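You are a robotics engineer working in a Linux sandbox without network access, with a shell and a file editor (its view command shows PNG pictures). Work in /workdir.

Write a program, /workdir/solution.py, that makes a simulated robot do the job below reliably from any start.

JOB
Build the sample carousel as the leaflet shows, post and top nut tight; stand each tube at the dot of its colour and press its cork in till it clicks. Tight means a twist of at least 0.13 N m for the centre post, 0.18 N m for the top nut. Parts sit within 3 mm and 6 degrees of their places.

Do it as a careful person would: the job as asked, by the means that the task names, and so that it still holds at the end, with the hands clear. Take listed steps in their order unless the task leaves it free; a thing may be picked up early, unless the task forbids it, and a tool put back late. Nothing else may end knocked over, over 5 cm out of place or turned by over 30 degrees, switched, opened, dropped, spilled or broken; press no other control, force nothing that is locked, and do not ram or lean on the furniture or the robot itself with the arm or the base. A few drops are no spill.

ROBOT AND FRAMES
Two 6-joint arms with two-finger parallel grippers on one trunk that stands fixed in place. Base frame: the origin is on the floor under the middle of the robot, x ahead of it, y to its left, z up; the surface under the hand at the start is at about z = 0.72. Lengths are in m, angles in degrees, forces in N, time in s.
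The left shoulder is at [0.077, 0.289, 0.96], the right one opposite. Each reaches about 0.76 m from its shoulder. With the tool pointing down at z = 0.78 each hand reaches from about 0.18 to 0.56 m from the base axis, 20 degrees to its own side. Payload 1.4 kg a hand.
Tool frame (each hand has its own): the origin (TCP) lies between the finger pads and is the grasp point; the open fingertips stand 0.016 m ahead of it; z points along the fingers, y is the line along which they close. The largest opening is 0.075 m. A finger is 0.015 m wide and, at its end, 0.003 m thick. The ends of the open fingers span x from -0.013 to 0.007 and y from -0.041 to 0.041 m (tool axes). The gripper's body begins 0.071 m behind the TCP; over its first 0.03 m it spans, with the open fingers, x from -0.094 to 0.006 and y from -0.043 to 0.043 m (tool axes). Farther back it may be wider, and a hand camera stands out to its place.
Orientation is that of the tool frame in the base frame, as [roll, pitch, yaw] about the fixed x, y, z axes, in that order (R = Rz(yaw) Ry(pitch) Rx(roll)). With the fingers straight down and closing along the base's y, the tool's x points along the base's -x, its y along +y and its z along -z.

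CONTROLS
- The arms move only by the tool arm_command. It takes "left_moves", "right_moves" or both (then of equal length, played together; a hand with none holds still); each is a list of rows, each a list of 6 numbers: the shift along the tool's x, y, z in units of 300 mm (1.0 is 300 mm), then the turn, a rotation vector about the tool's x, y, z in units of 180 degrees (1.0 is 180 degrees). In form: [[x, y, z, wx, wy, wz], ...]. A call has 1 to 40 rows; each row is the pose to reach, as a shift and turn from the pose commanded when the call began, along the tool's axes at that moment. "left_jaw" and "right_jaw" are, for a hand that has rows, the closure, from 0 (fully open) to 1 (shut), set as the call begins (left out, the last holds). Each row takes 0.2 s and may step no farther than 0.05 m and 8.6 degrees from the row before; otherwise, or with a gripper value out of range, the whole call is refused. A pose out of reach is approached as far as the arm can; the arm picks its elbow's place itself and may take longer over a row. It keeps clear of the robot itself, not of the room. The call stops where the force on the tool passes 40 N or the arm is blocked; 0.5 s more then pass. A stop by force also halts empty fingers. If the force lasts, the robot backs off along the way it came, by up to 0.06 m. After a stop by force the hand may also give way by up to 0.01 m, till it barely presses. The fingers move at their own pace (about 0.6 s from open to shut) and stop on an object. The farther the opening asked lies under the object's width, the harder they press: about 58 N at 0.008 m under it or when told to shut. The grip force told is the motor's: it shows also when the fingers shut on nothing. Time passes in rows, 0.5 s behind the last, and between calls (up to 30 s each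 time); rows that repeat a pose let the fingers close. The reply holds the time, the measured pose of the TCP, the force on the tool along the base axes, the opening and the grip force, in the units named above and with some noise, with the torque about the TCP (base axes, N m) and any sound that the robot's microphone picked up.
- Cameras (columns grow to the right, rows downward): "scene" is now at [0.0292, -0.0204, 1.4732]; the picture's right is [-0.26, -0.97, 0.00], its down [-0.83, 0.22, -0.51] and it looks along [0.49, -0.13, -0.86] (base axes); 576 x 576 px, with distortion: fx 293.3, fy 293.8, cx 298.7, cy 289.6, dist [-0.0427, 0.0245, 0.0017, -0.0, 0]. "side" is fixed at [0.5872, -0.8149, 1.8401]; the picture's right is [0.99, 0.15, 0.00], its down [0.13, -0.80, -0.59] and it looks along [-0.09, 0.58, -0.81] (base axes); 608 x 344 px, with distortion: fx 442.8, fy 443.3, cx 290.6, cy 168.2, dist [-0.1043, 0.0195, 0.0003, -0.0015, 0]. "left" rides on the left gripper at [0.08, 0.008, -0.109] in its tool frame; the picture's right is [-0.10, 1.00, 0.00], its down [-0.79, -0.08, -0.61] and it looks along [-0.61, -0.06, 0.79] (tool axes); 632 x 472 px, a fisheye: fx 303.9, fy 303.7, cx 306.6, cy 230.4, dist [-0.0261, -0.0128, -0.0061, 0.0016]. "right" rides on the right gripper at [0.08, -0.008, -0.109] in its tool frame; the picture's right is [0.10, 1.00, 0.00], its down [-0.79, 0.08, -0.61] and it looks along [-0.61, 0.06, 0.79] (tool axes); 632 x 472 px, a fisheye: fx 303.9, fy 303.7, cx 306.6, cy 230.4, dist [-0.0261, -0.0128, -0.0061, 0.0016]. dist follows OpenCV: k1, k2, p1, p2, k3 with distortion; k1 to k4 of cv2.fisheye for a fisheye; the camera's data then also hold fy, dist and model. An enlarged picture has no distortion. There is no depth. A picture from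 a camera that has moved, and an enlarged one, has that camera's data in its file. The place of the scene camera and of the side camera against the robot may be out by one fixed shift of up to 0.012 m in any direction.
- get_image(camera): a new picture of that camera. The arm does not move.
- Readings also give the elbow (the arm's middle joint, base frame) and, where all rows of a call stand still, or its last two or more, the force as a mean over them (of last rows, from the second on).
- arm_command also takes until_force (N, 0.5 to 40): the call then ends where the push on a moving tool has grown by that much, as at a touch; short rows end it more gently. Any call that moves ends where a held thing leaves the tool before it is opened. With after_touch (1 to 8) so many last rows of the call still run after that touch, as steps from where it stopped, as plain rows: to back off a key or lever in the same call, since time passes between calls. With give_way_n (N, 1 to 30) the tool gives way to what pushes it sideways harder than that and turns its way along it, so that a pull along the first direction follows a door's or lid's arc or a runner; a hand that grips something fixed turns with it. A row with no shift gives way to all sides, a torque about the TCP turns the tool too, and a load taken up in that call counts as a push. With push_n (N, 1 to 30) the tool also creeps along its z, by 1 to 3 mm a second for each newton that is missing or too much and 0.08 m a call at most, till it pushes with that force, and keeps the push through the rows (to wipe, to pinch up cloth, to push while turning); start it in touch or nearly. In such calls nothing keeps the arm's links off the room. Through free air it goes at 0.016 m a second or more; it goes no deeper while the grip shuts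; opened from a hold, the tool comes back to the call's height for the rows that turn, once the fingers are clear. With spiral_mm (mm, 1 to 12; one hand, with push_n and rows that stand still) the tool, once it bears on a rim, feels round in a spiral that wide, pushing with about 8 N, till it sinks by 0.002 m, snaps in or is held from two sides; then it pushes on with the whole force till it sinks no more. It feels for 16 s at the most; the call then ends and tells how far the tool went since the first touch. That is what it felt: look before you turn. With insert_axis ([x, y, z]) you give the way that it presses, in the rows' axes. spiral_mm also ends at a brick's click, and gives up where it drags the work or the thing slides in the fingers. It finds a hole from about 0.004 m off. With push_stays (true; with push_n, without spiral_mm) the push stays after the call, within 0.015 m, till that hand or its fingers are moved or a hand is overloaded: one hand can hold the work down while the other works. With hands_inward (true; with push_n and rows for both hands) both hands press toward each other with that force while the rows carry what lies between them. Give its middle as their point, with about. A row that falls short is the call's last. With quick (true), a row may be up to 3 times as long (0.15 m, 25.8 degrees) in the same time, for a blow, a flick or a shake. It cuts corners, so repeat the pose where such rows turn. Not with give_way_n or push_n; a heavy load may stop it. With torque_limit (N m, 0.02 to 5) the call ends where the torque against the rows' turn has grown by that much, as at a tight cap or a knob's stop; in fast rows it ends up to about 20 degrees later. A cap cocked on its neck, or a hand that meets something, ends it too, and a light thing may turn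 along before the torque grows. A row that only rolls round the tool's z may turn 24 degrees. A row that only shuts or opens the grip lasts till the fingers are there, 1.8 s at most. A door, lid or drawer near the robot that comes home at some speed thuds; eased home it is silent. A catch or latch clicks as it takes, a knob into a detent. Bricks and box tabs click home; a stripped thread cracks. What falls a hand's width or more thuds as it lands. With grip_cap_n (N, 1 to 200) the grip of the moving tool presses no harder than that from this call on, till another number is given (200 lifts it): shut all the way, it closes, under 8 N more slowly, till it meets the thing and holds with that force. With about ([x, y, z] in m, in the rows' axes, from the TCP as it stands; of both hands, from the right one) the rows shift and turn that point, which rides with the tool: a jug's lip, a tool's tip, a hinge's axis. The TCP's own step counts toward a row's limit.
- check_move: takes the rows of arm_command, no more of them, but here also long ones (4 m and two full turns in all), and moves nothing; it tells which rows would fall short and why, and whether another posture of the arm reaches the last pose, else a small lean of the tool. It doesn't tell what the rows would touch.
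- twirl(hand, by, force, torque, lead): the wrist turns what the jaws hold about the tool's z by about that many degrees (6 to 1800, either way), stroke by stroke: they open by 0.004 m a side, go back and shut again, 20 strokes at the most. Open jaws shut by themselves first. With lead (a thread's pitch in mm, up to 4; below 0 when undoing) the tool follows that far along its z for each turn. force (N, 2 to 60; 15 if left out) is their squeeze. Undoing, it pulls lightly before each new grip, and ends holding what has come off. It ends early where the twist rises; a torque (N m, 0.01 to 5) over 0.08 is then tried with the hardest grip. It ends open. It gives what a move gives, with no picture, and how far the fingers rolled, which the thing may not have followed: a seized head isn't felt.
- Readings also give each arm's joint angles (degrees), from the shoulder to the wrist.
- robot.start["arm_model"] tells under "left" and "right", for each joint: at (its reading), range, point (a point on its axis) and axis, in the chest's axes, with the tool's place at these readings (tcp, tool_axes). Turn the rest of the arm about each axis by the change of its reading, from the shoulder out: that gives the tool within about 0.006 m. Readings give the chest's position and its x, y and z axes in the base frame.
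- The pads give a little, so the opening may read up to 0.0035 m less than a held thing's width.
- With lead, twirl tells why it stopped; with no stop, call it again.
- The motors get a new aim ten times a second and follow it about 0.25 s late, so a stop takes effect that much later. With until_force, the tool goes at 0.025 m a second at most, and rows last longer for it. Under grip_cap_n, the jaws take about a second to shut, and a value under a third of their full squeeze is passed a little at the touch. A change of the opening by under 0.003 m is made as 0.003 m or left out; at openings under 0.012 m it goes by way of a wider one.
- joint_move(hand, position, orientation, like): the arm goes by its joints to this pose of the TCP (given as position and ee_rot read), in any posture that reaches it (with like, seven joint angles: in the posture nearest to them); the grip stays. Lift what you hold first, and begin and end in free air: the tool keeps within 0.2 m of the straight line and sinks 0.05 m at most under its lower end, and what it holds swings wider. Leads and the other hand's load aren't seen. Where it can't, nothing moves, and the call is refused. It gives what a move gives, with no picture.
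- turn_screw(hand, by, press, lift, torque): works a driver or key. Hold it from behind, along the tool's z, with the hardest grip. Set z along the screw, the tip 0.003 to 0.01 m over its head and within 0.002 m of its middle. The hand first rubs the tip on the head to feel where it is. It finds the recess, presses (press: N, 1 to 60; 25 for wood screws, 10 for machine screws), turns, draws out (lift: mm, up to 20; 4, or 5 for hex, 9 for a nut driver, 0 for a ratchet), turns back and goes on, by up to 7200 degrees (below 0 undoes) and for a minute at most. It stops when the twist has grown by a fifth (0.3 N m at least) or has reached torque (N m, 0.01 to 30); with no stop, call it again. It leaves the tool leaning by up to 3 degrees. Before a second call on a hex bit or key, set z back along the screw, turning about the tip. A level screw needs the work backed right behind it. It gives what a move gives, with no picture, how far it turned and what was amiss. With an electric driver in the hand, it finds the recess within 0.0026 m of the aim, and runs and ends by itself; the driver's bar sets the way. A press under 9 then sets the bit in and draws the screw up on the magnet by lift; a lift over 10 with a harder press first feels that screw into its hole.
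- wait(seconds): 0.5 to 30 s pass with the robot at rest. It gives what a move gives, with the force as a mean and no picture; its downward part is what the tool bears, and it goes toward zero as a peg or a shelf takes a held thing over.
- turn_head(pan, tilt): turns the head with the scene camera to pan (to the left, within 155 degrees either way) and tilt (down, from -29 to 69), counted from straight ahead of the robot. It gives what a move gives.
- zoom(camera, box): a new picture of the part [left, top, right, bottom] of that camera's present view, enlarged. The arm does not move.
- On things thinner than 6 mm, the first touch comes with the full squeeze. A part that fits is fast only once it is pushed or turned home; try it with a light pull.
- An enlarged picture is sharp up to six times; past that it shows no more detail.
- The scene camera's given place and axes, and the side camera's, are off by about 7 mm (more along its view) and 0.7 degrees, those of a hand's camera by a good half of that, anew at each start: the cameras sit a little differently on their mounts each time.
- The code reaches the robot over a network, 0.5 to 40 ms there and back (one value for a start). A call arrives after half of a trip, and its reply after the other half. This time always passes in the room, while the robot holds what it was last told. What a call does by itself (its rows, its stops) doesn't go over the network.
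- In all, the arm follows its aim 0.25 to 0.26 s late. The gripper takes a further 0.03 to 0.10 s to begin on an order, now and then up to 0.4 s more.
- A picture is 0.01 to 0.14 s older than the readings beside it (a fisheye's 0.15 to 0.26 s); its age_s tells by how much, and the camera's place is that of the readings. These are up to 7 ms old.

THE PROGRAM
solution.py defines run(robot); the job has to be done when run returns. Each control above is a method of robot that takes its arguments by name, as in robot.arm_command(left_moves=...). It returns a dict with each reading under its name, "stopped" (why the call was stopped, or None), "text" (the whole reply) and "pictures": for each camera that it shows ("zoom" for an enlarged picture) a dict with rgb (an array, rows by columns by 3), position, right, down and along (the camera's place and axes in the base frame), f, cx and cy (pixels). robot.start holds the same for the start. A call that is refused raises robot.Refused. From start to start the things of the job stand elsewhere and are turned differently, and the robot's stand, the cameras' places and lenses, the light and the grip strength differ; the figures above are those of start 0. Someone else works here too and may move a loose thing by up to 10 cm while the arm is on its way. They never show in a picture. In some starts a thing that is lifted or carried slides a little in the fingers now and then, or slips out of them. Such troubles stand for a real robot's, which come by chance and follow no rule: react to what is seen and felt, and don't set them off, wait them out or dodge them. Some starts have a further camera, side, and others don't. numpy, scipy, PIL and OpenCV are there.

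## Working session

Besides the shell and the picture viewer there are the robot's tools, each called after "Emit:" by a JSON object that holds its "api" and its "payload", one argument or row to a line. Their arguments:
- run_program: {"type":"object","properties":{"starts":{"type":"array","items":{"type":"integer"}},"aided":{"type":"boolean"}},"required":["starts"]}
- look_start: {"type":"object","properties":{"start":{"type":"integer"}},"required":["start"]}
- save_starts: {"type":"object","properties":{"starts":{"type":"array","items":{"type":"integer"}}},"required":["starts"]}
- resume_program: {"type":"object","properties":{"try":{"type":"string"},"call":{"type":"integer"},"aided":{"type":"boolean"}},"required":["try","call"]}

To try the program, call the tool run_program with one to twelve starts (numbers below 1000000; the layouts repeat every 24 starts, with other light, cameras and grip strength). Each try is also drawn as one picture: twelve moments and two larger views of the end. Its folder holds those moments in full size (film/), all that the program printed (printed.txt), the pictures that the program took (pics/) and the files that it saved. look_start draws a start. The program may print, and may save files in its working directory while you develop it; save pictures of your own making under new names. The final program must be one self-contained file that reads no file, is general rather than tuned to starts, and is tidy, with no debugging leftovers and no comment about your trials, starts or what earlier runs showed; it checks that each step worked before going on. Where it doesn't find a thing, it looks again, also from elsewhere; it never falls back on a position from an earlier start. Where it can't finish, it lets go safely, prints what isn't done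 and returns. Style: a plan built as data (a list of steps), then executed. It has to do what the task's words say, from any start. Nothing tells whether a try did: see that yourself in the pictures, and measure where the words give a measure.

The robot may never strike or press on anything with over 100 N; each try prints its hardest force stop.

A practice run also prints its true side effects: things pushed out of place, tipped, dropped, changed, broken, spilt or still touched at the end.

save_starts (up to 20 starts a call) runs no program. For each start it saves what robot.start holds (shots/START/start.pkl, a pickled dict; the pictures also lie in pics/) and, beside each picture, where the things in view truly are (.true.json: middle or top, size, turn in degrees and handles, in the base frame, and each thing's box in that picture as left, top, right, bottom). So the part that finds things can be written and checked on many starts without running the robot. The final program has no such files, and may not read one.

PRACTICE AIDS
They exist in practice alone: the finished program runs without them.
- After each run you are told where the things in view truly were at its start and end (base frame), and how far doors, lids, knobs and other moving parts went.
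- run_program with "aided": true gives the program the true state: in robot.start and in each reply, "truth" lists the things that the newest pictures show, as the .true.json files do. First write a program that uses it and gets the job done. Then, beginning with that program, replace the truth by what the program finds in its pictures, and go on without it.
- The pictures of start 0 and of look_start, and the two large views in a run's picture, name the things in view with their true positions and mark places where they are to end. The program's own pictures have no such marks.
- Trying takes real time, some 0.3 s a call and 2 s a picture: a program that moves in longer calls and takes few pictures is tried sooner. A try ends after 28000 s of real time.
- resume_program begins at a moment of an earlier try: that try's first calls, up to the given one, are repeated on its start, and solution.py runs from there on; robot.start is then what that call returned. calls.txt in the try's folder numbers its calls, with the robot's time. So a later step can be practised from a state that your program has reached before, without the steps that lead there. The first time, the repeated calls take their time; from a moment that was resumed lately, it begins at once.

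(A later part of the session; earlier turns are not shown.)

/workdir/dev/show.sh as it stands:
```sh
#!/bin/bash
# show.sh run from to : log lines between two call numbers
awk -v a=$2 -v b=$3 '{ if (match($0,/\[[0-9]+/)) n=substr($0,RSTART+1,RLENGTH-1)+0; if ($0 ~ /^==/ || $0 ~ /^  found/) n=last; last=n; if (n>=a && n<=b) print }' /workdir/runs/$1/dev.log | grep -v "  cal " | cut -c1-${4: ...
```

```bash
cd /workdir; dev/show.sh 025_start57 729 756 170; for s in 57 48 25; do grep -B3 "CORK_on_ca" runs/025_start$s/dev.log | grep "push 3\|CORK_on" | cut -c1-110; done | head -50
```

```text
  [729] fit STACK_carou 0.73 at [353.5 158.2 719.6] moved [-0.9 -0.5  1.   0.  -0.2 -0. ]
  [729] fit TUBE_on_ca 0.41 at [393.4 190.6 729.6] moved [-0.7 -0.6  0.3 -0.1 -0.9 -0. ]
>> [729] done: stand the blue tube at its dot
== presshe pink tube: call 729, t 1156, real 1651, cpu 103
 [729] pick cork at [226 445 720] axis [-0.  0.  1.]: left lean 8 az -128 mark 15
  [731] moved left to [226 446 781] off 3.6 mm 0.5 deg F [ 1.  1. -0.] w 40.9 cpu 0.0
  [732] fit CORK_recog 0.64 at [225.9 448.  720.7] moved [ 2.6 -0.1  0.7  0.  -0.  -0. ]
  [733] push 0 miss [0.9 0.2 1.1] turn [ 0.1 -0.3  0.3] Fz 1.6 Tz 0.05 w 40.9
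  [734] push 0 miss [-0.3 -0.  -0.6] turn [ 0.   0.2 -0.3] Fz 1.1 Tz -0.01 w 40.9
  [735] closed w 28.7 g 38
  [736] push 0 miss [-2.  -0.9 -0.4] turn [-0.2  0.2  0.1] Fz -0.8 Tz 0.03 w 28.7
  [738] fit CORK_load 0.54 at [223.7 447.2 759.7] moved [ 0.4  0.  -0.5  0.3 -0.6 -0. ]
  [740] moved left to [351 210 871] off 2.4 mm 0.2 deg F [0. 0. 0.] w 28.7 cpu 0.0
  [741] fit CORK_load 0.50 at [351.6 211.8 850.4] moved [ 0.   0.1  0.1  0.1 -0.   0. ]
  [742] fit STACK_carou 0.73 at [352.8 157.7 719.6] moved [ 0.2  0.9  0.  -0.1 -0.3 -0. ]
  [742] fit TUBE_on_ca 0.51 at [353.  209.2 729.2] moved [ 0.4 -0.4 -0.1 -0.2 -0.1 -0. ]
  [743] push 0 miss [2.6 0.2 0.6] turn [ 0.3 -0.3  0.1] Fz 0.4 Tz -0.04 w 28.7
 [743] work_in catch 0.0120 az 355
  [744] push 0 miss [0.1 0.4 0.2] turn [-0.   0.2 -0.3] Fz 0.6 Tz 0.01 w 28.7
  [745] push 2 miss [-2.1  0.2 -3.1] turn [ 0.1  0.6 -0.3] Fz 1.2 Tz -0.03 w 28.7
  [746] push 3 miss [-0.8  0.   0.7] turn [ 0.1  0.3 -0. ] Fz 5.1 Tz -0.04 w 28.7
  [748] fit STACK_carou 0.67 at [352.1 157.  718.9] moved [ 0.1  1.  -0.8 -0.  -0.3 -0. ]
  [748] fit CORK_on_ca 0.32 at [351.4 209.4 812.4] moved [-0.3  0.1 -0.5  0.1 -0.2  0. ]
  [749] push 16 miss [-1.7  0.7 -1. ] turn [0.  0.7 0. ] Fz 16.6 Tz -0.03 w 28.7
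  [751 arm_command] !! {'heard': 'snap'}
  [751] push 22 miss [-1.8  0.4 -2.6] turn [0.2 0.9 0. ] Fz 21.2 Tz 0.00 w 28.7
  [753] push 0 miss [-0.5  0.7  0.5] turn [ 0.3  0.1 -0. ] Fz 2.5 Tz 0.00 w 28.7
 [753] let_go 
  [755] push 0 miss [-1.   0.2 -4.8] turn [0.1 0.4 0. ] Fz -1.5 Tz -0.02 w 40.6
>> [755] done: press a cork into the pink tube
== press yellow tube: call 755, t 1186, real 1692, cpu 105
 [755] pick cork at [192 -95 720] axis [ 0. -0.  1.]: right lean -32 az 36 mark 17
  [746] push 3 miss [-0.8  0.   0.7] turn [ 0.1  0.3 -0. ] Fz 5.1 Tz -0.04 w 28.7
  [748] fit CORK_on_ca 0.32 at [351.4 209.4 812.4] moved [-0.3  0.1 -0.5  0.1 -0.2  0. ]
  [796] push 3 miss [0.4 0.  0.5] turn [-0.1  0.2  0.3] Fz 5.9 Tz -0.03 w 28.4
  [798] fit CORK_on_ca 0.29 at [302.6 146.  813.1] moved [-0.1  0.4  0.   0.  -0.3 -0. ]
  [840] push 3 miss [ 0.1 -0.3  0.1] turn [ 0.1  0.1 -0.3] Fz 6.1 Tz 0.02 w 28.4
  [842] fit CORK_on_ca 0.27 at [393.3 190.3 811.9] moved [-0.3 -0.5 -0.6  0.5 -0.3  0. ]
  [866] push 3 miss [ 0.  -0.6  0.9] turn [ 0.2  0.1 -0.5] Fz 3.2 Tz -0.04 w 28.7
  [868] fit CORK_on_ca 0.34 at [311.2 188.2 813. ] moved [ 0.  -0.5 -0.2 -0.4 -0.   0. ]
  [895] push 3 miss [-0.8 -0.1  0.2] turn [-0.1  0.3 -0.1] Fz 3.2 Tz 0.01 w 28.4
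  [897] fit CORK_on_ca 0.42 at [376.7 107.8 810.2] moved [ 0.2  0.4 -0.7  0.  -0.1  0. ]
  [1006] push 3 miss [-1.   0.8  0.7] turn [-0.1  0.4  0.1] Fz 7.1 Tz 0.05 w 28.4
  [1008] fit CORK_on_ca 0.49 at [403.  147.8 812.3] moved [ 0.1 -0.7 -0.9  0.   0.   0. ]
  [1041] push 3 miss [-1.   0.9  4.3] turn [ 0.  -0.1 -0. ] Fz 6.6 Tz 0.03 w 28.7
  [1043] fit CORK_on_ca 0.30 at [331.7 109.5 813. ] moved [ 0.4 -0.1 -0.1 -0.2  0.3 -0. ]
  [939] push 3 miss [-1.   0.7  0.1] turn [ 0.1 -0.1  0.4] Fz 2.1 Tz -0.06 w 28.6
  [941] fit CORK_on_ca 0.17 at [ 436.9 -194.6  812.2] moved [ 0.  -0.6 -0.3  0.2  0.2 -0. ]
  [1013] push 3 miss [0.2 0.9 0.8] turn [0.3 0.1 0.3] Fz 5.0 Tz 0.01 w 28.8
  [1015] fit CORK_on_ca 0.46 at [ 437.4 -195.   812.9] moved [ 0.1  0.3 -0.3 -0.1  0.3 -0. ]
  [1046] push 3 miss [-1.   0.   0.3] turn [ 0.   0.  -0.1] Fz 4.1 Tz 0.02 w 28.6
  [1048] fit CORK_on_ca 0.35 at [ 490.9 -113.2  803.5] moved [  0.9  -1.3 -10.7   0.4  -0.7   0. ]
  [1088] push 3 miss [ 0.2 -0.7 -0. ] turn [-0.1  0.2 -0.4] Fz 2.5 Tz -0.04 w 28.6
  [1090] fit CORK_on_ca 0.25 at [ 506.3 -155.2  813. ] moved [ 0.4  0.7 -0.9 -0.4  0.1 -0. ]
  [1155] push 3 miss [-1.3  0.6 -0.1] turn [ 0.   0.4 -0.3] Fz 3.4 Tz -0.02 w 28.6
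  [1157] fit CORK_on_ca 0.21 at [ 505.4 -153.6  812.9] moved [ 0.6  0.6 -0.7  0.   0.3 -0. ]
  [1239] push 3 miss [ 1.2  1.5 -0.3] turn [ 0.2 -0.1  0.2] Fz 3.3 Tz 0.02 w 28.6
  [1241] fit CORK_on_ca 0.42 at [ 409.5 -116.5  813.8] moved [ 0.1 -0.6  0.2  0.1  0.   0. ]
  [1270] push 3 miss [ 0.9 -0.   0.4] turn [-0.1  0.5 -0.1] Fz 7.0 Tz -0.02 w 28.8
  [1272] fit CORK_on_ca 0.31 at [450.3 -96.4 813.7] moved [ 0.3 -0.  -0.5 -0.6 -0.2  0. ]
  [1329] push 3 miss [-0.5  0.4  0.4] turn [ 0.1 -0.3 -0. ] Fz 4.2 Tz -0.02 w 28.6
  [1331] fit CORK_on_ca 0.32 at [ 404.3 -162.4  812.8] moved [-0.1 -0.4 -0.   0.1  0.2  0. ]
  [1022] push 3 miss [-0.2  0.2  0.6] turn [ 0.  -0.   0.1] Fz 4.6 Tz 0.03 w 28.6
  [1024] fit CORK_on_ca 0.47 at [421.9  49.2 813.2] moved [-0.  -0.7  0.2 -0.1 -0.  -0. ]
  [1077] push 3 miss [-0.8 -0.2 -0.5] turn [ 0.1 -0.2  0.1] Fz 4.0 Tz -0.01 w 28.6
  [1079] fit CORK_on_ca 0.38 at [467.5 -20.2 811.4] moved [ 0.  -0.3 -0.1 -0.  -0.2 -0. ]
```

```bash
cd /workdir; grep "fit STACK" runs/02[45]_*/dev.log | awk '$5>0.08 && $5<0.6' | sed 's/runs\///; s/\/dev.log//; s/fit STACK_carou//' | cut -c1-120
```

```text
024_start24:  [446]  0.17 at [ 461.1 -141.4  721.5] moved [ 4.  -2.3  0.8 -0.   0.2  0.3]
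024_start24:  [548]  0.30 at [ 459.3 -142.   720. ] moved [-0.5 -1.3  0.4  0.2  0.1 -0. ]
024_start24:  [548]  0.35 at [ 458.8 -137.7  721. ] moved [ 3.8  0.7  1.3  0.  -0.1 28.4]
024_start24:  [589]  0.26 at [ 464.2 -138.1  723.3] moved [ 3.5 -6.3  3.5 -0.1 -0.1  0.2]
024_start24:  [589]  0.30 at [ 465.3 -142.9  723. ] moved [ 1.9 -7.1  3.3  0.   0.1 20.6]
024_start24:  [632]  0.09 at [ 469.9 -139.1  724.5] moved [ 2.8 -6.6  4.6  0.  -0.  -0. ]
024_start24:  [632]  0.17 at [ 471.  -143.2  722.6] moved [ 2.2 -7.4  2.7  0.1  0.1 19.7]
024_start27:  [621]  0.33 at [467.3 -15.6 717.6] moved [-0.8 -0.3 -0.2  0.1  0.   0.1]
024_start27:  [621]  0.33 at [467.3 -15.6 717.6] moved [-0.6 -0.6 -0.2  0.1  0.  24.1]
024_start39:  [239]  0.52 at [515.  -42.2 720.1] moved [-0.9  0.1  1.  -0.1  0.1 -0.1]
024_start39:  [252]  0.54 at [514.3 -40.9 719.7] moved [ 0.7 -1.3 -0.3 -0.1  0.1  0.2]
024_start39:  [258]  0.55 at [513.2 -40.7 719. ] moved [ 1.1 -0.3 -0.7  0.   0.1  0.1]
024_start39:  [263]  0.56 at [514.5 -41.  719.9] moved [-1.3  0.4  0.9 -0.2 -0.  -0.1]
024_start39:  [266]  0.58 at [516.9 -41.3 721.5] moved [-2.4  0.3  1.6 -0.3 -0.2  0. ]
024_start39:  [315]  0.57 at [517.  -39.9 721.7] moved [-0.2 -1.4  0.2  0.   0.  -0.3]
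024_start39:  [461]  0.56 at [515.7 -41.1 721. ] moved [-0.8  1.4  0.1  0.1 -0.2 -0.3]
024_start39:  [477]  0.37 at [513.3 -40.9 720.9] moved [ 2.4 -0.1 -0.1 -0.1 -0.3 -0.9]
024_start39:  [499]  0.50 at [511.6 -41.9 720.3] moved [ 1.2  2.  -1.2  0.6  0.  -0.1]
024_start39:  [499]  0.52 at [511.3 -41.7 718.6] moved [ 0.6  2.3 -3.   0.   0.  21.5]
024_start39:  [573]  0.56 at [508.8 -41.4 720.8] moved [ 0.5 -0.9 -0.5  0.1 -0.2  0.4]
024_start39:  [578]  0.36 at [509.9 -37.7 722.8] moved [-0.8 -3.9  2.   0.2 -0.1 -0.4]
024_start39:  [578]  0.36 at [509.9 -37.7 722.8] moved [ 0.9 -3.8  2.   0.2 -0.1 23.6]
024_start39:  [619]  0.21 at [510.6 -39.6 721.9] moved [-1.7 -2.   1.2 -0.1  0.1 -0.4]
024_start39:  [619]  0.22 at [513.7 -35.7 724.7] moved [-1.7 -7.6  3.8  0.   0.  20.4]
024_start39:  [660]  0.11 at [515.8 -38.2 722.9] moved [-1.3 -3.5  2.1  0.1 -0.   0.1]
024_start39:  [824]  0.11 at [ 553.4 -207.9  721.2] moved [-8.9 15.7  0.2  0.1  0.  48. ]
025_start25:  [582]  0.34 at [483.2  29.6 720. ] moved [ 0.2  0.2  1.4 -0.1 -0.2 -0.6]
025_start25:  [736]  0.39 at [477.9  32.5 718.9] moved [-1.1 -0.6  0.1  0.2 -0.1 -0.8]
025_start29:  [229]  0.10 at [ 439.2 -177.8  720.2] moved [ 3.8  1.  -0.  -0.1 -0.   0.5]
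025_start48:  [240]  0.29 at [ 461.9 -148.1  721.5] moved [ 0.7  0.6 -0.4 -0.  -0.  -0.5]
025_start48:  [460]  0.17 at [ 457.9 -148.2  720.7] moved [ 2.8 -0.6 -0.6  0.  -0.4 -0.2]
025_start48:  [935]  0.58 at [ 455.7 -146.6  718.5] moved [ 1.4 -0.5 -1.6 -0.4  0.2  0.1]
025_start48:  [941]  0.57 at [ 454.7 -145.8  717.6] moved [ 0.9  0.9 -1.  -0.4  0.1 -0. ]
025_start48:  [1039]  0.52 at [ 454.4 -148.8  720. ] moved [-2.1 -0.7  1.8  0.1 -0.1 -0.2]
025_start48:  [1075]  0.49 at [ 454.5 -148.6  719.5] moved [-0.8 -0.8  0.2 -0.   0.1 -0.4]
025_start48:  [1075]  0.49 at [ 454.5 -148.6  719.5] moved [-0.4 -1.1  0.2 -0.   0.1 23.6]
025_start48:  [1075]  0.50 at [ 454.5 -148.6  719.5] moved [-0.4 -1.   0.2 -0.1  0.1 23.6]
025_start48:  [1151]  0.53 at [ 454.7 -148.8  719.4] moved [-1.3 -0.  -1.1 -0.   0.1 -0.5]
025_start51:  [133]  0.18 at [474.8  -5.2 723.1] moved [-7.5 -8.   3.3  0.  -0.  -0.2]
025_start51:  [133]  0.20 at [474.8  -6.  723.7] moved [-3.9 -9.6  3.9 -0.  -0.  19.8]
025_start51:  [188]  0.11 at [479.4  -8.8 723.1] moved [-8.3 -1.5 -1.1 -0.   0.  -0.1]
025_start51:  [188]  0.21 at [479.1  -8.3 722.2] moved [-6.5 -5.1 -2.  -0.  -0.  27.9]
025_start51:  [334]  0.50 at [489.3  -1.6 720.4] moved [-0.8 -2.3  0.4 -0.1 -0.  -1.1]
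025_start51:  [527]  0.35 at [488.9   0.1 719.2] moved [ 1.2 -0.6 -1.  -0.2  0.1 -0.8]
025_start57:  [238]  0.39 at [357.1 152.7 719.6] moved [ 1.8 -1.9 -0.3 -0.1  0.  -1.3]
025_start57:  [446]  0.18 at [353.5 157.  720.2] moved [ 1.6 -3.3  0.3 -0.  -0.2  0.2]
025_start57:  [939]  0.38 at [353.7 156.9 718. ] moved [ 1.3 -2.1  2.   0.1  0.1 -0.2]
025_start57:  [939]  0.38 at [353.7 156.9 718. ] moved [ 2.  -1.4  2.   0.1  0.1 23.8]
025_start57:  [939]  0.41 at [353.9 156.3 717.5] moved [ 1.5 -1.3  1.5  0.1  0.1 23.9]
```

```bash
cd /workdir; ls; wc -l src/*.py
```

```text
build.py
dev
kin0.py
mont.py
pics
runs
shots
solution.py
src
start0
summ.py
v
   11 src/00_head.py
  124 src/10_geometry.py
   99 src/15_view.py
  221 src/20_arm.py
  246 src/25_shapes.py
  132 src/30_calibration.py
  226 src/40_world.py
  184 src/45_survey.py
  189 src/50_looking.py
  255 src/60_handling.py
  184 src/70_assembly.py
   99 src/80_plan.py
 1970 total
```

```bash
cd /workdir; cat src/00_head.py src/10_geometry.py src/15_view.py src/20_arm.py
```

```text
"""Builds the sample carousel: post, disc, top nut, seven tubes, seven corks."""

import copy
import itertools
import math
from dataclasses import dataclass, replace
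from functools import lru_cache, partial

import cv2
import numpy as np
from scipy.spatial.transform import Rotation


# ---------------------------------------------------------------------------
# Geometry
# ---------------------------------------------------------------------------

UP = np.array([0.0, 0.0, 1.0])


def unit(v):
    v = np.asarray(v, float)
    return v / np.maximum(np.linalg.norm(v, axis=-1, keepdims=True), 1e-12)


def length(v):
    return float(np.linalg.norm(v))


def wrap(angle, period=360.0):
    return (angle + period / 2) % period - period / 2


def heading(v):
    return math.degrees(math.atan2(v[1], v[0]))


def toward(azimuth):
    return np.array([math.cos(math.radians(azimuth)), math.sin(math.radians(azimuth)), 0.0])


def rotation(vector):
    return cv2.Rodrigues(np.asarray(vector, float))[0]


def rotvec(R):
    return Rotation.from_matrix(R).as_rotvec()


def about(axis, degrees):
    return rotation(np.asarray(axis, float) * math.radians(degrees))


def frame(R=None, p=None):
    T = np.eye(4)
    if R is not None:
        T[:3, :3] = R
    if p is not None:
        T[:3, 3] = p
    return T


def inverse(T):
    return frame(T[:3, :3].T, -T[:3, :3].T @ T[:3, 3])


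def carry(T, points):
    return np.asarray(points, float) @ T[:3, :3].T + T[:3, 3]


def shifted(T, offset):
    return frame(T[:3, :3], T[:3, 3] + offset)


def turned(T, R, pivot):
    """The pose T after a turn R about the point pivot."""
    return frame(R @ T[:3, :3], pivot + R @ (T[:3, 3] - pivot))


def nudge(twist):
    return frame(rotation(twist[3:]), twist[:3])


def twist_of(T):
    return np.r_[T[:3, 3], rotvec(T[:3, :3])]


def skew(v):
    return np.array([[0, -v[2], v[1]], [v[2], 0, -v[0]], [-v[1], v[0], 0.0]])


def adjoint(T):
    R = T[:3, :3]
    return np.block([[R, skew(T[:3, 3]) @ R], [np.zeros((3, 3)), R]])


def aligning(a, b):
    """The smallest turn that takes direction a to direction b."""
    axis = np.cross(a, b)
    return rotation(unit(axis) * math.atan2(length(axis), a @ b))


def gap(A, B):
    """Distance in metres and angle in degrees between two poses."""
    twist = twist_of(inverse(A) @ B)
    return length(twist[:3]), math.degrees(length(twist[3:]))


def tool_axes(azimuth, lean, roll=0.0):
    """Fingers down, closing level, then leaned so that their tips point toward azimuth."""
    return about(UP, azimuth) @ about([0, 1, 0], -lean) @ np.diag([-1.0, 1, -1]) @ about(UP, roll)


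def ring(radius, z=0.0, count=24, centre=(0, 0, 0)):
    a = np.arange(count) * 2 * np.pi / count
    return np.c_[radius * np.cos(a), radius * np.sin(a), np.full(count, z)] + centre


def best_of(options, enough):
    """The best of the (mark, thing) options, or the first whose mark is enough."""
    best = (-math.inf, None)
    for option in options:
        best = max(best, option, key=lambda either: either[0])
        if best[0] >= enough:
            break
    return best


def straight(A, B, step=0.035, turn=7.0):
    """Poses along the straight way from A to B, without A."""
    distance, angle = gap(A, B)
    count = max(1, math.ceil(max(distance / step, angle / turn)))
    spin = rotvec(A[:3, :3].T @ B[:3, :3])
    return [frame(A[:3, :3] @ rotation(spin * s), A[:3, 3] + (B[:3, 3] - A[:3, 3]) * s)
            for s in np.arange(1, count + 1) / count]


# ---------------------------------------------------------------------------
# Pictures
# ---------------------------------------------------------------------------

class View:
    """A picture with its lens. `told` is the camera pose that came with it, `camera` the best estimate."""

    def __init__(self, picture, source):
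        self.source = source
        self.rgb = np.ascontiguousarray(picture["rgb"], np.uint8)
        self.size = np.array(self.rgb.shape[1::-1])
        self.focal = np.array([picture["f"], picture.get("fy", picture["f"])], float)
        self.centre = np.array([picture["cx"], picture["cy"]], float)
        self.model = picture.get("model")
        self.dist = np.array(picture.get("dist", np.zeros(5)), float)
        axes = np.c_[picture["right"], picture["down"], picture["along"]]
        self.told = frame(Rotation.from_matrix(axes).as_matrix(), picture["position"])
        self.camera = self.told
        self.read = self.tool = self.opening = self.blind = None
        self.smoothed, self.edge_fields = {}, {}

    def pixels(self, points):
        """Pixels of points given in the camera's frame."""
        k = self.dist
        xy = points[..., :2] / np.maximum(points[..., 2:], 1e-6)
        if self.model == "fisheye":
            off_axis = np.linalg.norm(points[..., :2], axis=-1, keepdims=True) + 1e-12
            angle = np.minimum(np.arctan2(off_axis, points[..., 2:]), 1.3)
            xy = points[..., :2] / off_axis * angle * np.polyval([k[3], k[2], k[1], k[0], 1], angle ** 2)
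        elif self.model:
            xy = xy * np.polyval([k[4], k[1], k[0], 1], np.minimum((xy ** 2).sum(-1, keepdims=True), 4))
        return xy * self.focal + self.centre

    def project(self, points):
        return self.pixels(carry(inverse(self.camera), points))

    def rays(self, pixels):
        """Unit directions, in the camera's frame, through the pixels."""
        xy = ((np.asarray(pixels, float) - self.centre) / self.focal).reshape(-1, 1, 2)
        if self.model == "fisheye":
            xy = cv2.fisheye.undistortPoints(xy, np.eye(3), self.dist)
        elif self.model:
            xy = cv2.undistortPoints(xy, np.eye(3), self.dist)
        return unit(np.c_[xy.reshape(-1, 2), np.ones(len(xy))])

    def shows(self, pixels, border=0):
        inside = ((pixels >= border) & (pixels <= self.size - 1 - border)).all(-1)
        if self.blind is not None:
            inside &= sample(self.blind, pixels) < 0.5
        return inside

    def box_around(self, points):
        """A square box in the picture around points given in the camera's frame."""
        pixels = np.clip(self.pixels(points), 0, self.size)
        low, high = pixels.min(0), pixels.max(0)
        half = np.clip((high - low).max() / 2, 55, self.size.min() / 2)
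        middle = np.clip((low + high) / 2, half, self.size - half)
        return [int(round(v)) for v in np.r_[middle - half, middle + half]]

    def smooth(self, sigma=1.0):
        if sigma not in self.smoothed:
            self.smoothed[sigma] = cv2.GaussianBlur(self.rgb.astype(np.float32), (0, 0), sigma)
        return self.smoothed[sigma]

    def edges(self, sigma):
        """Per pixel, the doubled angle of the edge's normal, as a vector that is short where the edge is faint."""
        if sigma not in self.edge_fields:
            image = self.smooth(sigma)
            gx, gy = (cv2.Sobel(image, cv2.CV_32F, *order, scale=1 / 8) for order in ((1, 0), (0, 1)))
            xx, yy, xy = (gx * gx).sum(2), (gy * gy).sum(2), (gx * gy).sum(2)
            self.edge_fields[sigma] = np.dstack([xx - yy, 2 * xy]) / (xx + yy + (3 / sigma) ** 2)[..., None]
        return self.edge_fields[sigma]


def sample(image, pixels):
    """Interpolated values of an image at an array of pixels of any shape."""
    flat = np.clip(np.reshape(pixels, (-1, 2)), -9, 9999).astype(np.float32)
    grid = np.resize(flat, (len(flat) // 1024 + 1, 1024, 2))
    values = cv2.remap(image, grid[..., 0], grid[..., 1], cv2.INTER_LINEAR, borderMode=cv2.BORDER_REPLICATE)
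    return values.reshape(-1, *image.shape[2:])[:len(flat)].reshape(pixels.shape[:-1] + image.shape[2:])


def hue_saturation(rgb):
    hsv = cv2.cvtColor(np.asarray(rgb, np.float32).reshape(-1, 1, 3), cv2.COLOR_RGB2HSV).reshape(np.shape(rgb))
    return hsv[..., 0], hsv[..., 1]


def peaks(score, radius, floor):
    """Row and column of the local maxima of a map, best first."""
    score = np.asarray(score, np.float32)
    disc = cv2.getStructuringElement(cv2.MORPH_ELLIPSE, (2 * radius + 1, 2 * radius + 1))
    cells = np.argwhere((score >= cv2.dilate(score, disc)) & (score > floor))
    found = []
    for cell in cells[np.argsort(-score[tuple(cells.T)])]:
        if all(length(cell - other) > radius for other in found):
            found.append(cell)
    return np.array(found, int).reshape(-1, 2)


# ---------------------------------------------------------------------------
# One arm: kinematics, its calibration, motion
# ---------------------------------------------------------------------------

SHOULDER_OUT, SHOULDER_UP, UPPER_ARM = 0.02, 0.0409, 0.264
FOREARM = np.array([0.245, 0.0, 0.06])
WRIST_LINK, ROLL_LINK = 0.074, 0.0353
FLANGE = frame([[0, 0, 1], [0, 1, 0], [-1, 0, 0]], [0.131, 0, -0.044])
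JOINT_AXES = np.eye(3)[[2, 1, 1, 1, 2, 0]]
JOINT_TURNS = np.array([skew(axis) for axis in JOINT_AXES])
JOINT_STIFFNESS = np.array([80, 80, 80, 10, 10, 10])
ELBOW_STRAIGHT = math.degrees(math.atan2(FOREARM[2], FOREARM[0]))
FULL_OPENING = 0.075
MAX_ROWS = 40


class Trouble(Exception):
    """A step did not go as planned."""


class Stopped(Trouble):
    """The robot ended a move early."""


class Hand:
    """An arm with its gripper and camera.

    Poses are true poses of the fingers in the room, unless they are called `read`:
    those are what the motors report. The links' `flaws` and the camera's place `eye` convert between the two.
    """

    def __init__(self, robot, side):
        start = robot.start
        model = start["arm_model"][side]
        self.robot, self.side = robot, side
        self.sign = 1 if side == "left" else -1
        self.senses = np.array([-self.sign, 1, 1, 1, self.sign, -self.sign])
        self.root = np.add(start["chest position"], model["point"][0])
        self.bones = np.array([frame(p=p) for p in (self.root, [SHOULDER_OUT, 0, SHOULDER_UP], [0, 0, UPPER_ARM], FOREARM,
                                                    [WRIST_LINK, 0, 0], [ROLL_LINK, 0, 0])] + [FLANGE])
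        self.limits = np.delete(np.array(model["range"], float), 2, axis=0)
        self.limits[2, 0] = ELBOW_STRAIGHT
        self.reply = start
        self.lens = View(start["pictures"][side], side)
        self.mount = inverse(self.read) @ self.lens.told
        self.eye = self.mount.copy()
        self.flaws = np.eye(4)
        self.aim, self.still = self.read, True
        self.load = self.load_pose = None
        self.heard = ""

    # Kinematics

    def links(self, joints, flaws=np.eye(4)):
        """Frames of the six links and of the tool."""
        angles = np.radians((joints - [0, 0, 90, 0, 90, 0]) * self.senses)[:, None, None]
        steps = self.bones.copy()
        steps[:6, :3, :3] += np.sin(angles) * JOINT_TURNS + (1 - np.cos(angles)) * JOINT_TURNS @ JOINT_TURNS
        return list(itertools.accumulate(steps @ flaws, np.matmul))

    def joints(self, read):
        """Joint angles for a read pose; beyond reach the elbow comes out past straight."""
        R = read[:3, :3]
        wrist = read[:3, 3] - (FLANGE[0, 3] + ROLL_LINK) * R[:, 2] + FLANGE[2, 3] * R[:, 0] - self.root
        swing = math.atan2(wrist[1], wrist[0])
        R = rotation([0, 0, -swing]) @ R
        side = math.asin(min(1.0, max(-1.0, R[1, 2])))
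        pitch = math.atan2(-R[2, 2], R[0, 2])
        out = math.hypot(wrist[0], wrist[1]) - SHOULDER_OUT - WRIST_LINK * math.cos(pitch)
        up = wrist[2] - SHOULDER_UP + WRIST_LINK * math.sin(pitch)
        span, fore = math.hypot(out, up), length(FOREARM)
        cosine = (UPPER_ARM ** 2 + span ** 2 - fore ** 2) / (2 * UPPER_ARM * span)
        upper = math.pi / 2 - math.atan2(up, out) - math.acos(min(1.0, cosine))
        lower = math.radians(ELBOW_STRAIGHT) - math.atan2(up - UPPER_ARM * math.cos(upper),
                                                          out - UPPER_ARM * math.sin(upper))
        rest = (rotation([0, pitch, 0]) @ rotation([0, 0, side])).T @ R
        joints = np.degrees([-self.sign * swing, upper, lower - upper + math.pi / 2, pitch - lower,
                             math.pi / 2 + self.sign * side, -self.sign * math.atan2(rest[2, 1], rest[1, 1])])
        joints[2] -= 100 * max(0.0, span - UPPER_ARM - fore)
        joints[3] = wrap(joints[3])
        return joints

    def distortion(self, read):
        """The true tool frame, seen from the read one."""
        joints = self.joints(read)
        return inverse(self.links(joints)[-1]) @ self.links(joints, self.flaws)[-1] @ self.mount @ inverse(self.eye)

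    def to_read(self, pose, rounds=2):
        read = pose
        for _ in range(rounds):
            read = pose @ inverse(self.distortion(read))
        return read

    def posture(self, pose):
        return self.joints(self.to_read(pose, 1))

    def pressing(self, read, push):
        """The aim beyond a read pose at which the soft joints press straight down with push newtons."""
        joints = self.joints(read)
        links = self.links(joints)
        levers = np.array([np.cross(T[:3, :3] @ axis, links[-1][:3, 3] - T[:3, 3]) for T, axis in zip(links, JOINT_AXES)])
        bends = np.degrees(-push * levers[:, 2] * self.senses / JOINT_STIFFNESS)
        return read @ inverse(links[-1]) @ self.links(joints + bends)[-1]

    def slack(self, joints):
        """Degrees to the nearest joint limit; the elbow's count half, as its last ones add no reach."""
        room = np.minimum(joints - self.limits[:, 0], self.limits[:, 1] - joints)
        room[2] /= 2
        return float(room.min())

    def bearing(self, point):
        return heading(point - self.root)

    # Readings

    @property
    def read(self):
        R = Rotation.from_euler("xyz", self.reply[self.side + "_ee_rot"], degrees=True).as_matrix()
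        return frame(R, self.reply[self.side + "_position"])

    @property
    def pose(self):
        return self.read @ self.distortion(self.read)

    @property
    def opening(self):
        return self.reply[self.side + "_width"]

    @property
    def force(self):
        return np.array(self.reply.get(self.side + "_mean force", self.reply[self.side + "_force"]))

    @property
    def torque(self):
        return np.array(self.reply[self.side + "_torque"])

    # Motion

    def take(self, reply):
        """Notes a reply. After a stop the robot aims at where the tool is."""
        self.reply = reply
        self.heard += str(reply.get("heard", ""))
        if reply["stopped"]:
            self.anchor()
            raise Stopped(f"the {self.side} hand: {reply['stopped']}")

    def play(self, aims, opening=None, **options):
        """Runs on from the last aim through further ones."""
        if opening is not None:
            options[self.side + "_jaw"] = float(np.clip(1 - opening / FULL_OPENING, 0, 1))
        self.still = False
        for first in range(0, len(aims), MAX_ROWS):
            batch = aims[first:first + MAX_ROWS]
            rows = [twist_of(inverse(self.aim) @ T) / np.repeat([0.3, np.pi], 3) for T in batch]
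            self.aim = batch[-1]
            self.take(self.robot.arm_command(**{self.side + "_moves": np.round(rows, 6).tolist()}, **options))

    def anchor(self):
        """In free air: counts the aim from where the tool is, which cancels the arm's sag."""
        self.aim = self.read

    def follow(self, poses, push=0.0, step=0.01, turn=7.0, **options):
        """Moves straight through the poses, pressing down with push newtons."""
        stops = [self.aim] + [self.pressing(self.to_read(pose), push) for pose in poses]
        self.play([T for A, B in zip(stops, stops[1:]) for T in straight(A, B, step, turn)], **options)

    def slide(self, pose, step=0.01):
        """A straight move that starts in free air."""
        self.anchor()
        self.follow([pose], step=step)

    def rise(self, height):
        """Straight up by a height, or as far as the arm reaches."""
        poses = [shifted(self.pose, z * UP) for z in np.linspace(0, height, 12)]
        reached = [pose for pose in poses if self.slack(self.posture(pose)) > 2]
        if reached:
            self.slide(reached[-1])

    def settle(self, pose, tolerance=0.0008, tries=3):
        """Small corrections until friction lets the arm rest at the pose."""
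        for _ in range(tries):
            distance, angle = gap(self.pose, pose)
            if distance < tolerance and angle < tolerance * 1000:
                break
            self.slide(pose)

    def jaws(self, opening, **options):
        self.play([self.aim] * 3, opening, **options)

    def pause(self, seconds=0.5):
        self.take(self.robot.wait(seconds=seconds))

    def come_to_rest(self):
        """Pictures are older than their readings, so the arm has to have stood still for a while."""
        for _ in range(6):
            if self.still:
                break
            before = self.read
            self.pause()
            self.still = gap(before, self.read)[0] < 0.0015

    # Pictures

    def look(self, points=None):
        """A picture of the hand's camera, enlarged on the given points of the room if there are any."""
        self.come_to_rest()
        if points is None:
            picture = self.robot.get_image(camera=self.side)["pictures"][self.side]
        else:
            box = self.lens.box_around(carry(inverse(self.pose @ self.eye), points))
            picture = self.robot.zoom(camera=self.side, box=box)["pictures"]["zoom"]
        view = View(picture, self.side)
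        view.read, view.opening = view.told @ inverse(self.mount), self.opening
        self.locate(view)
        return view

    def locate(self, view):
        view.tool = view.read @ self.distortion(view.read)
        view.camera = view.tool @ self.eye
```

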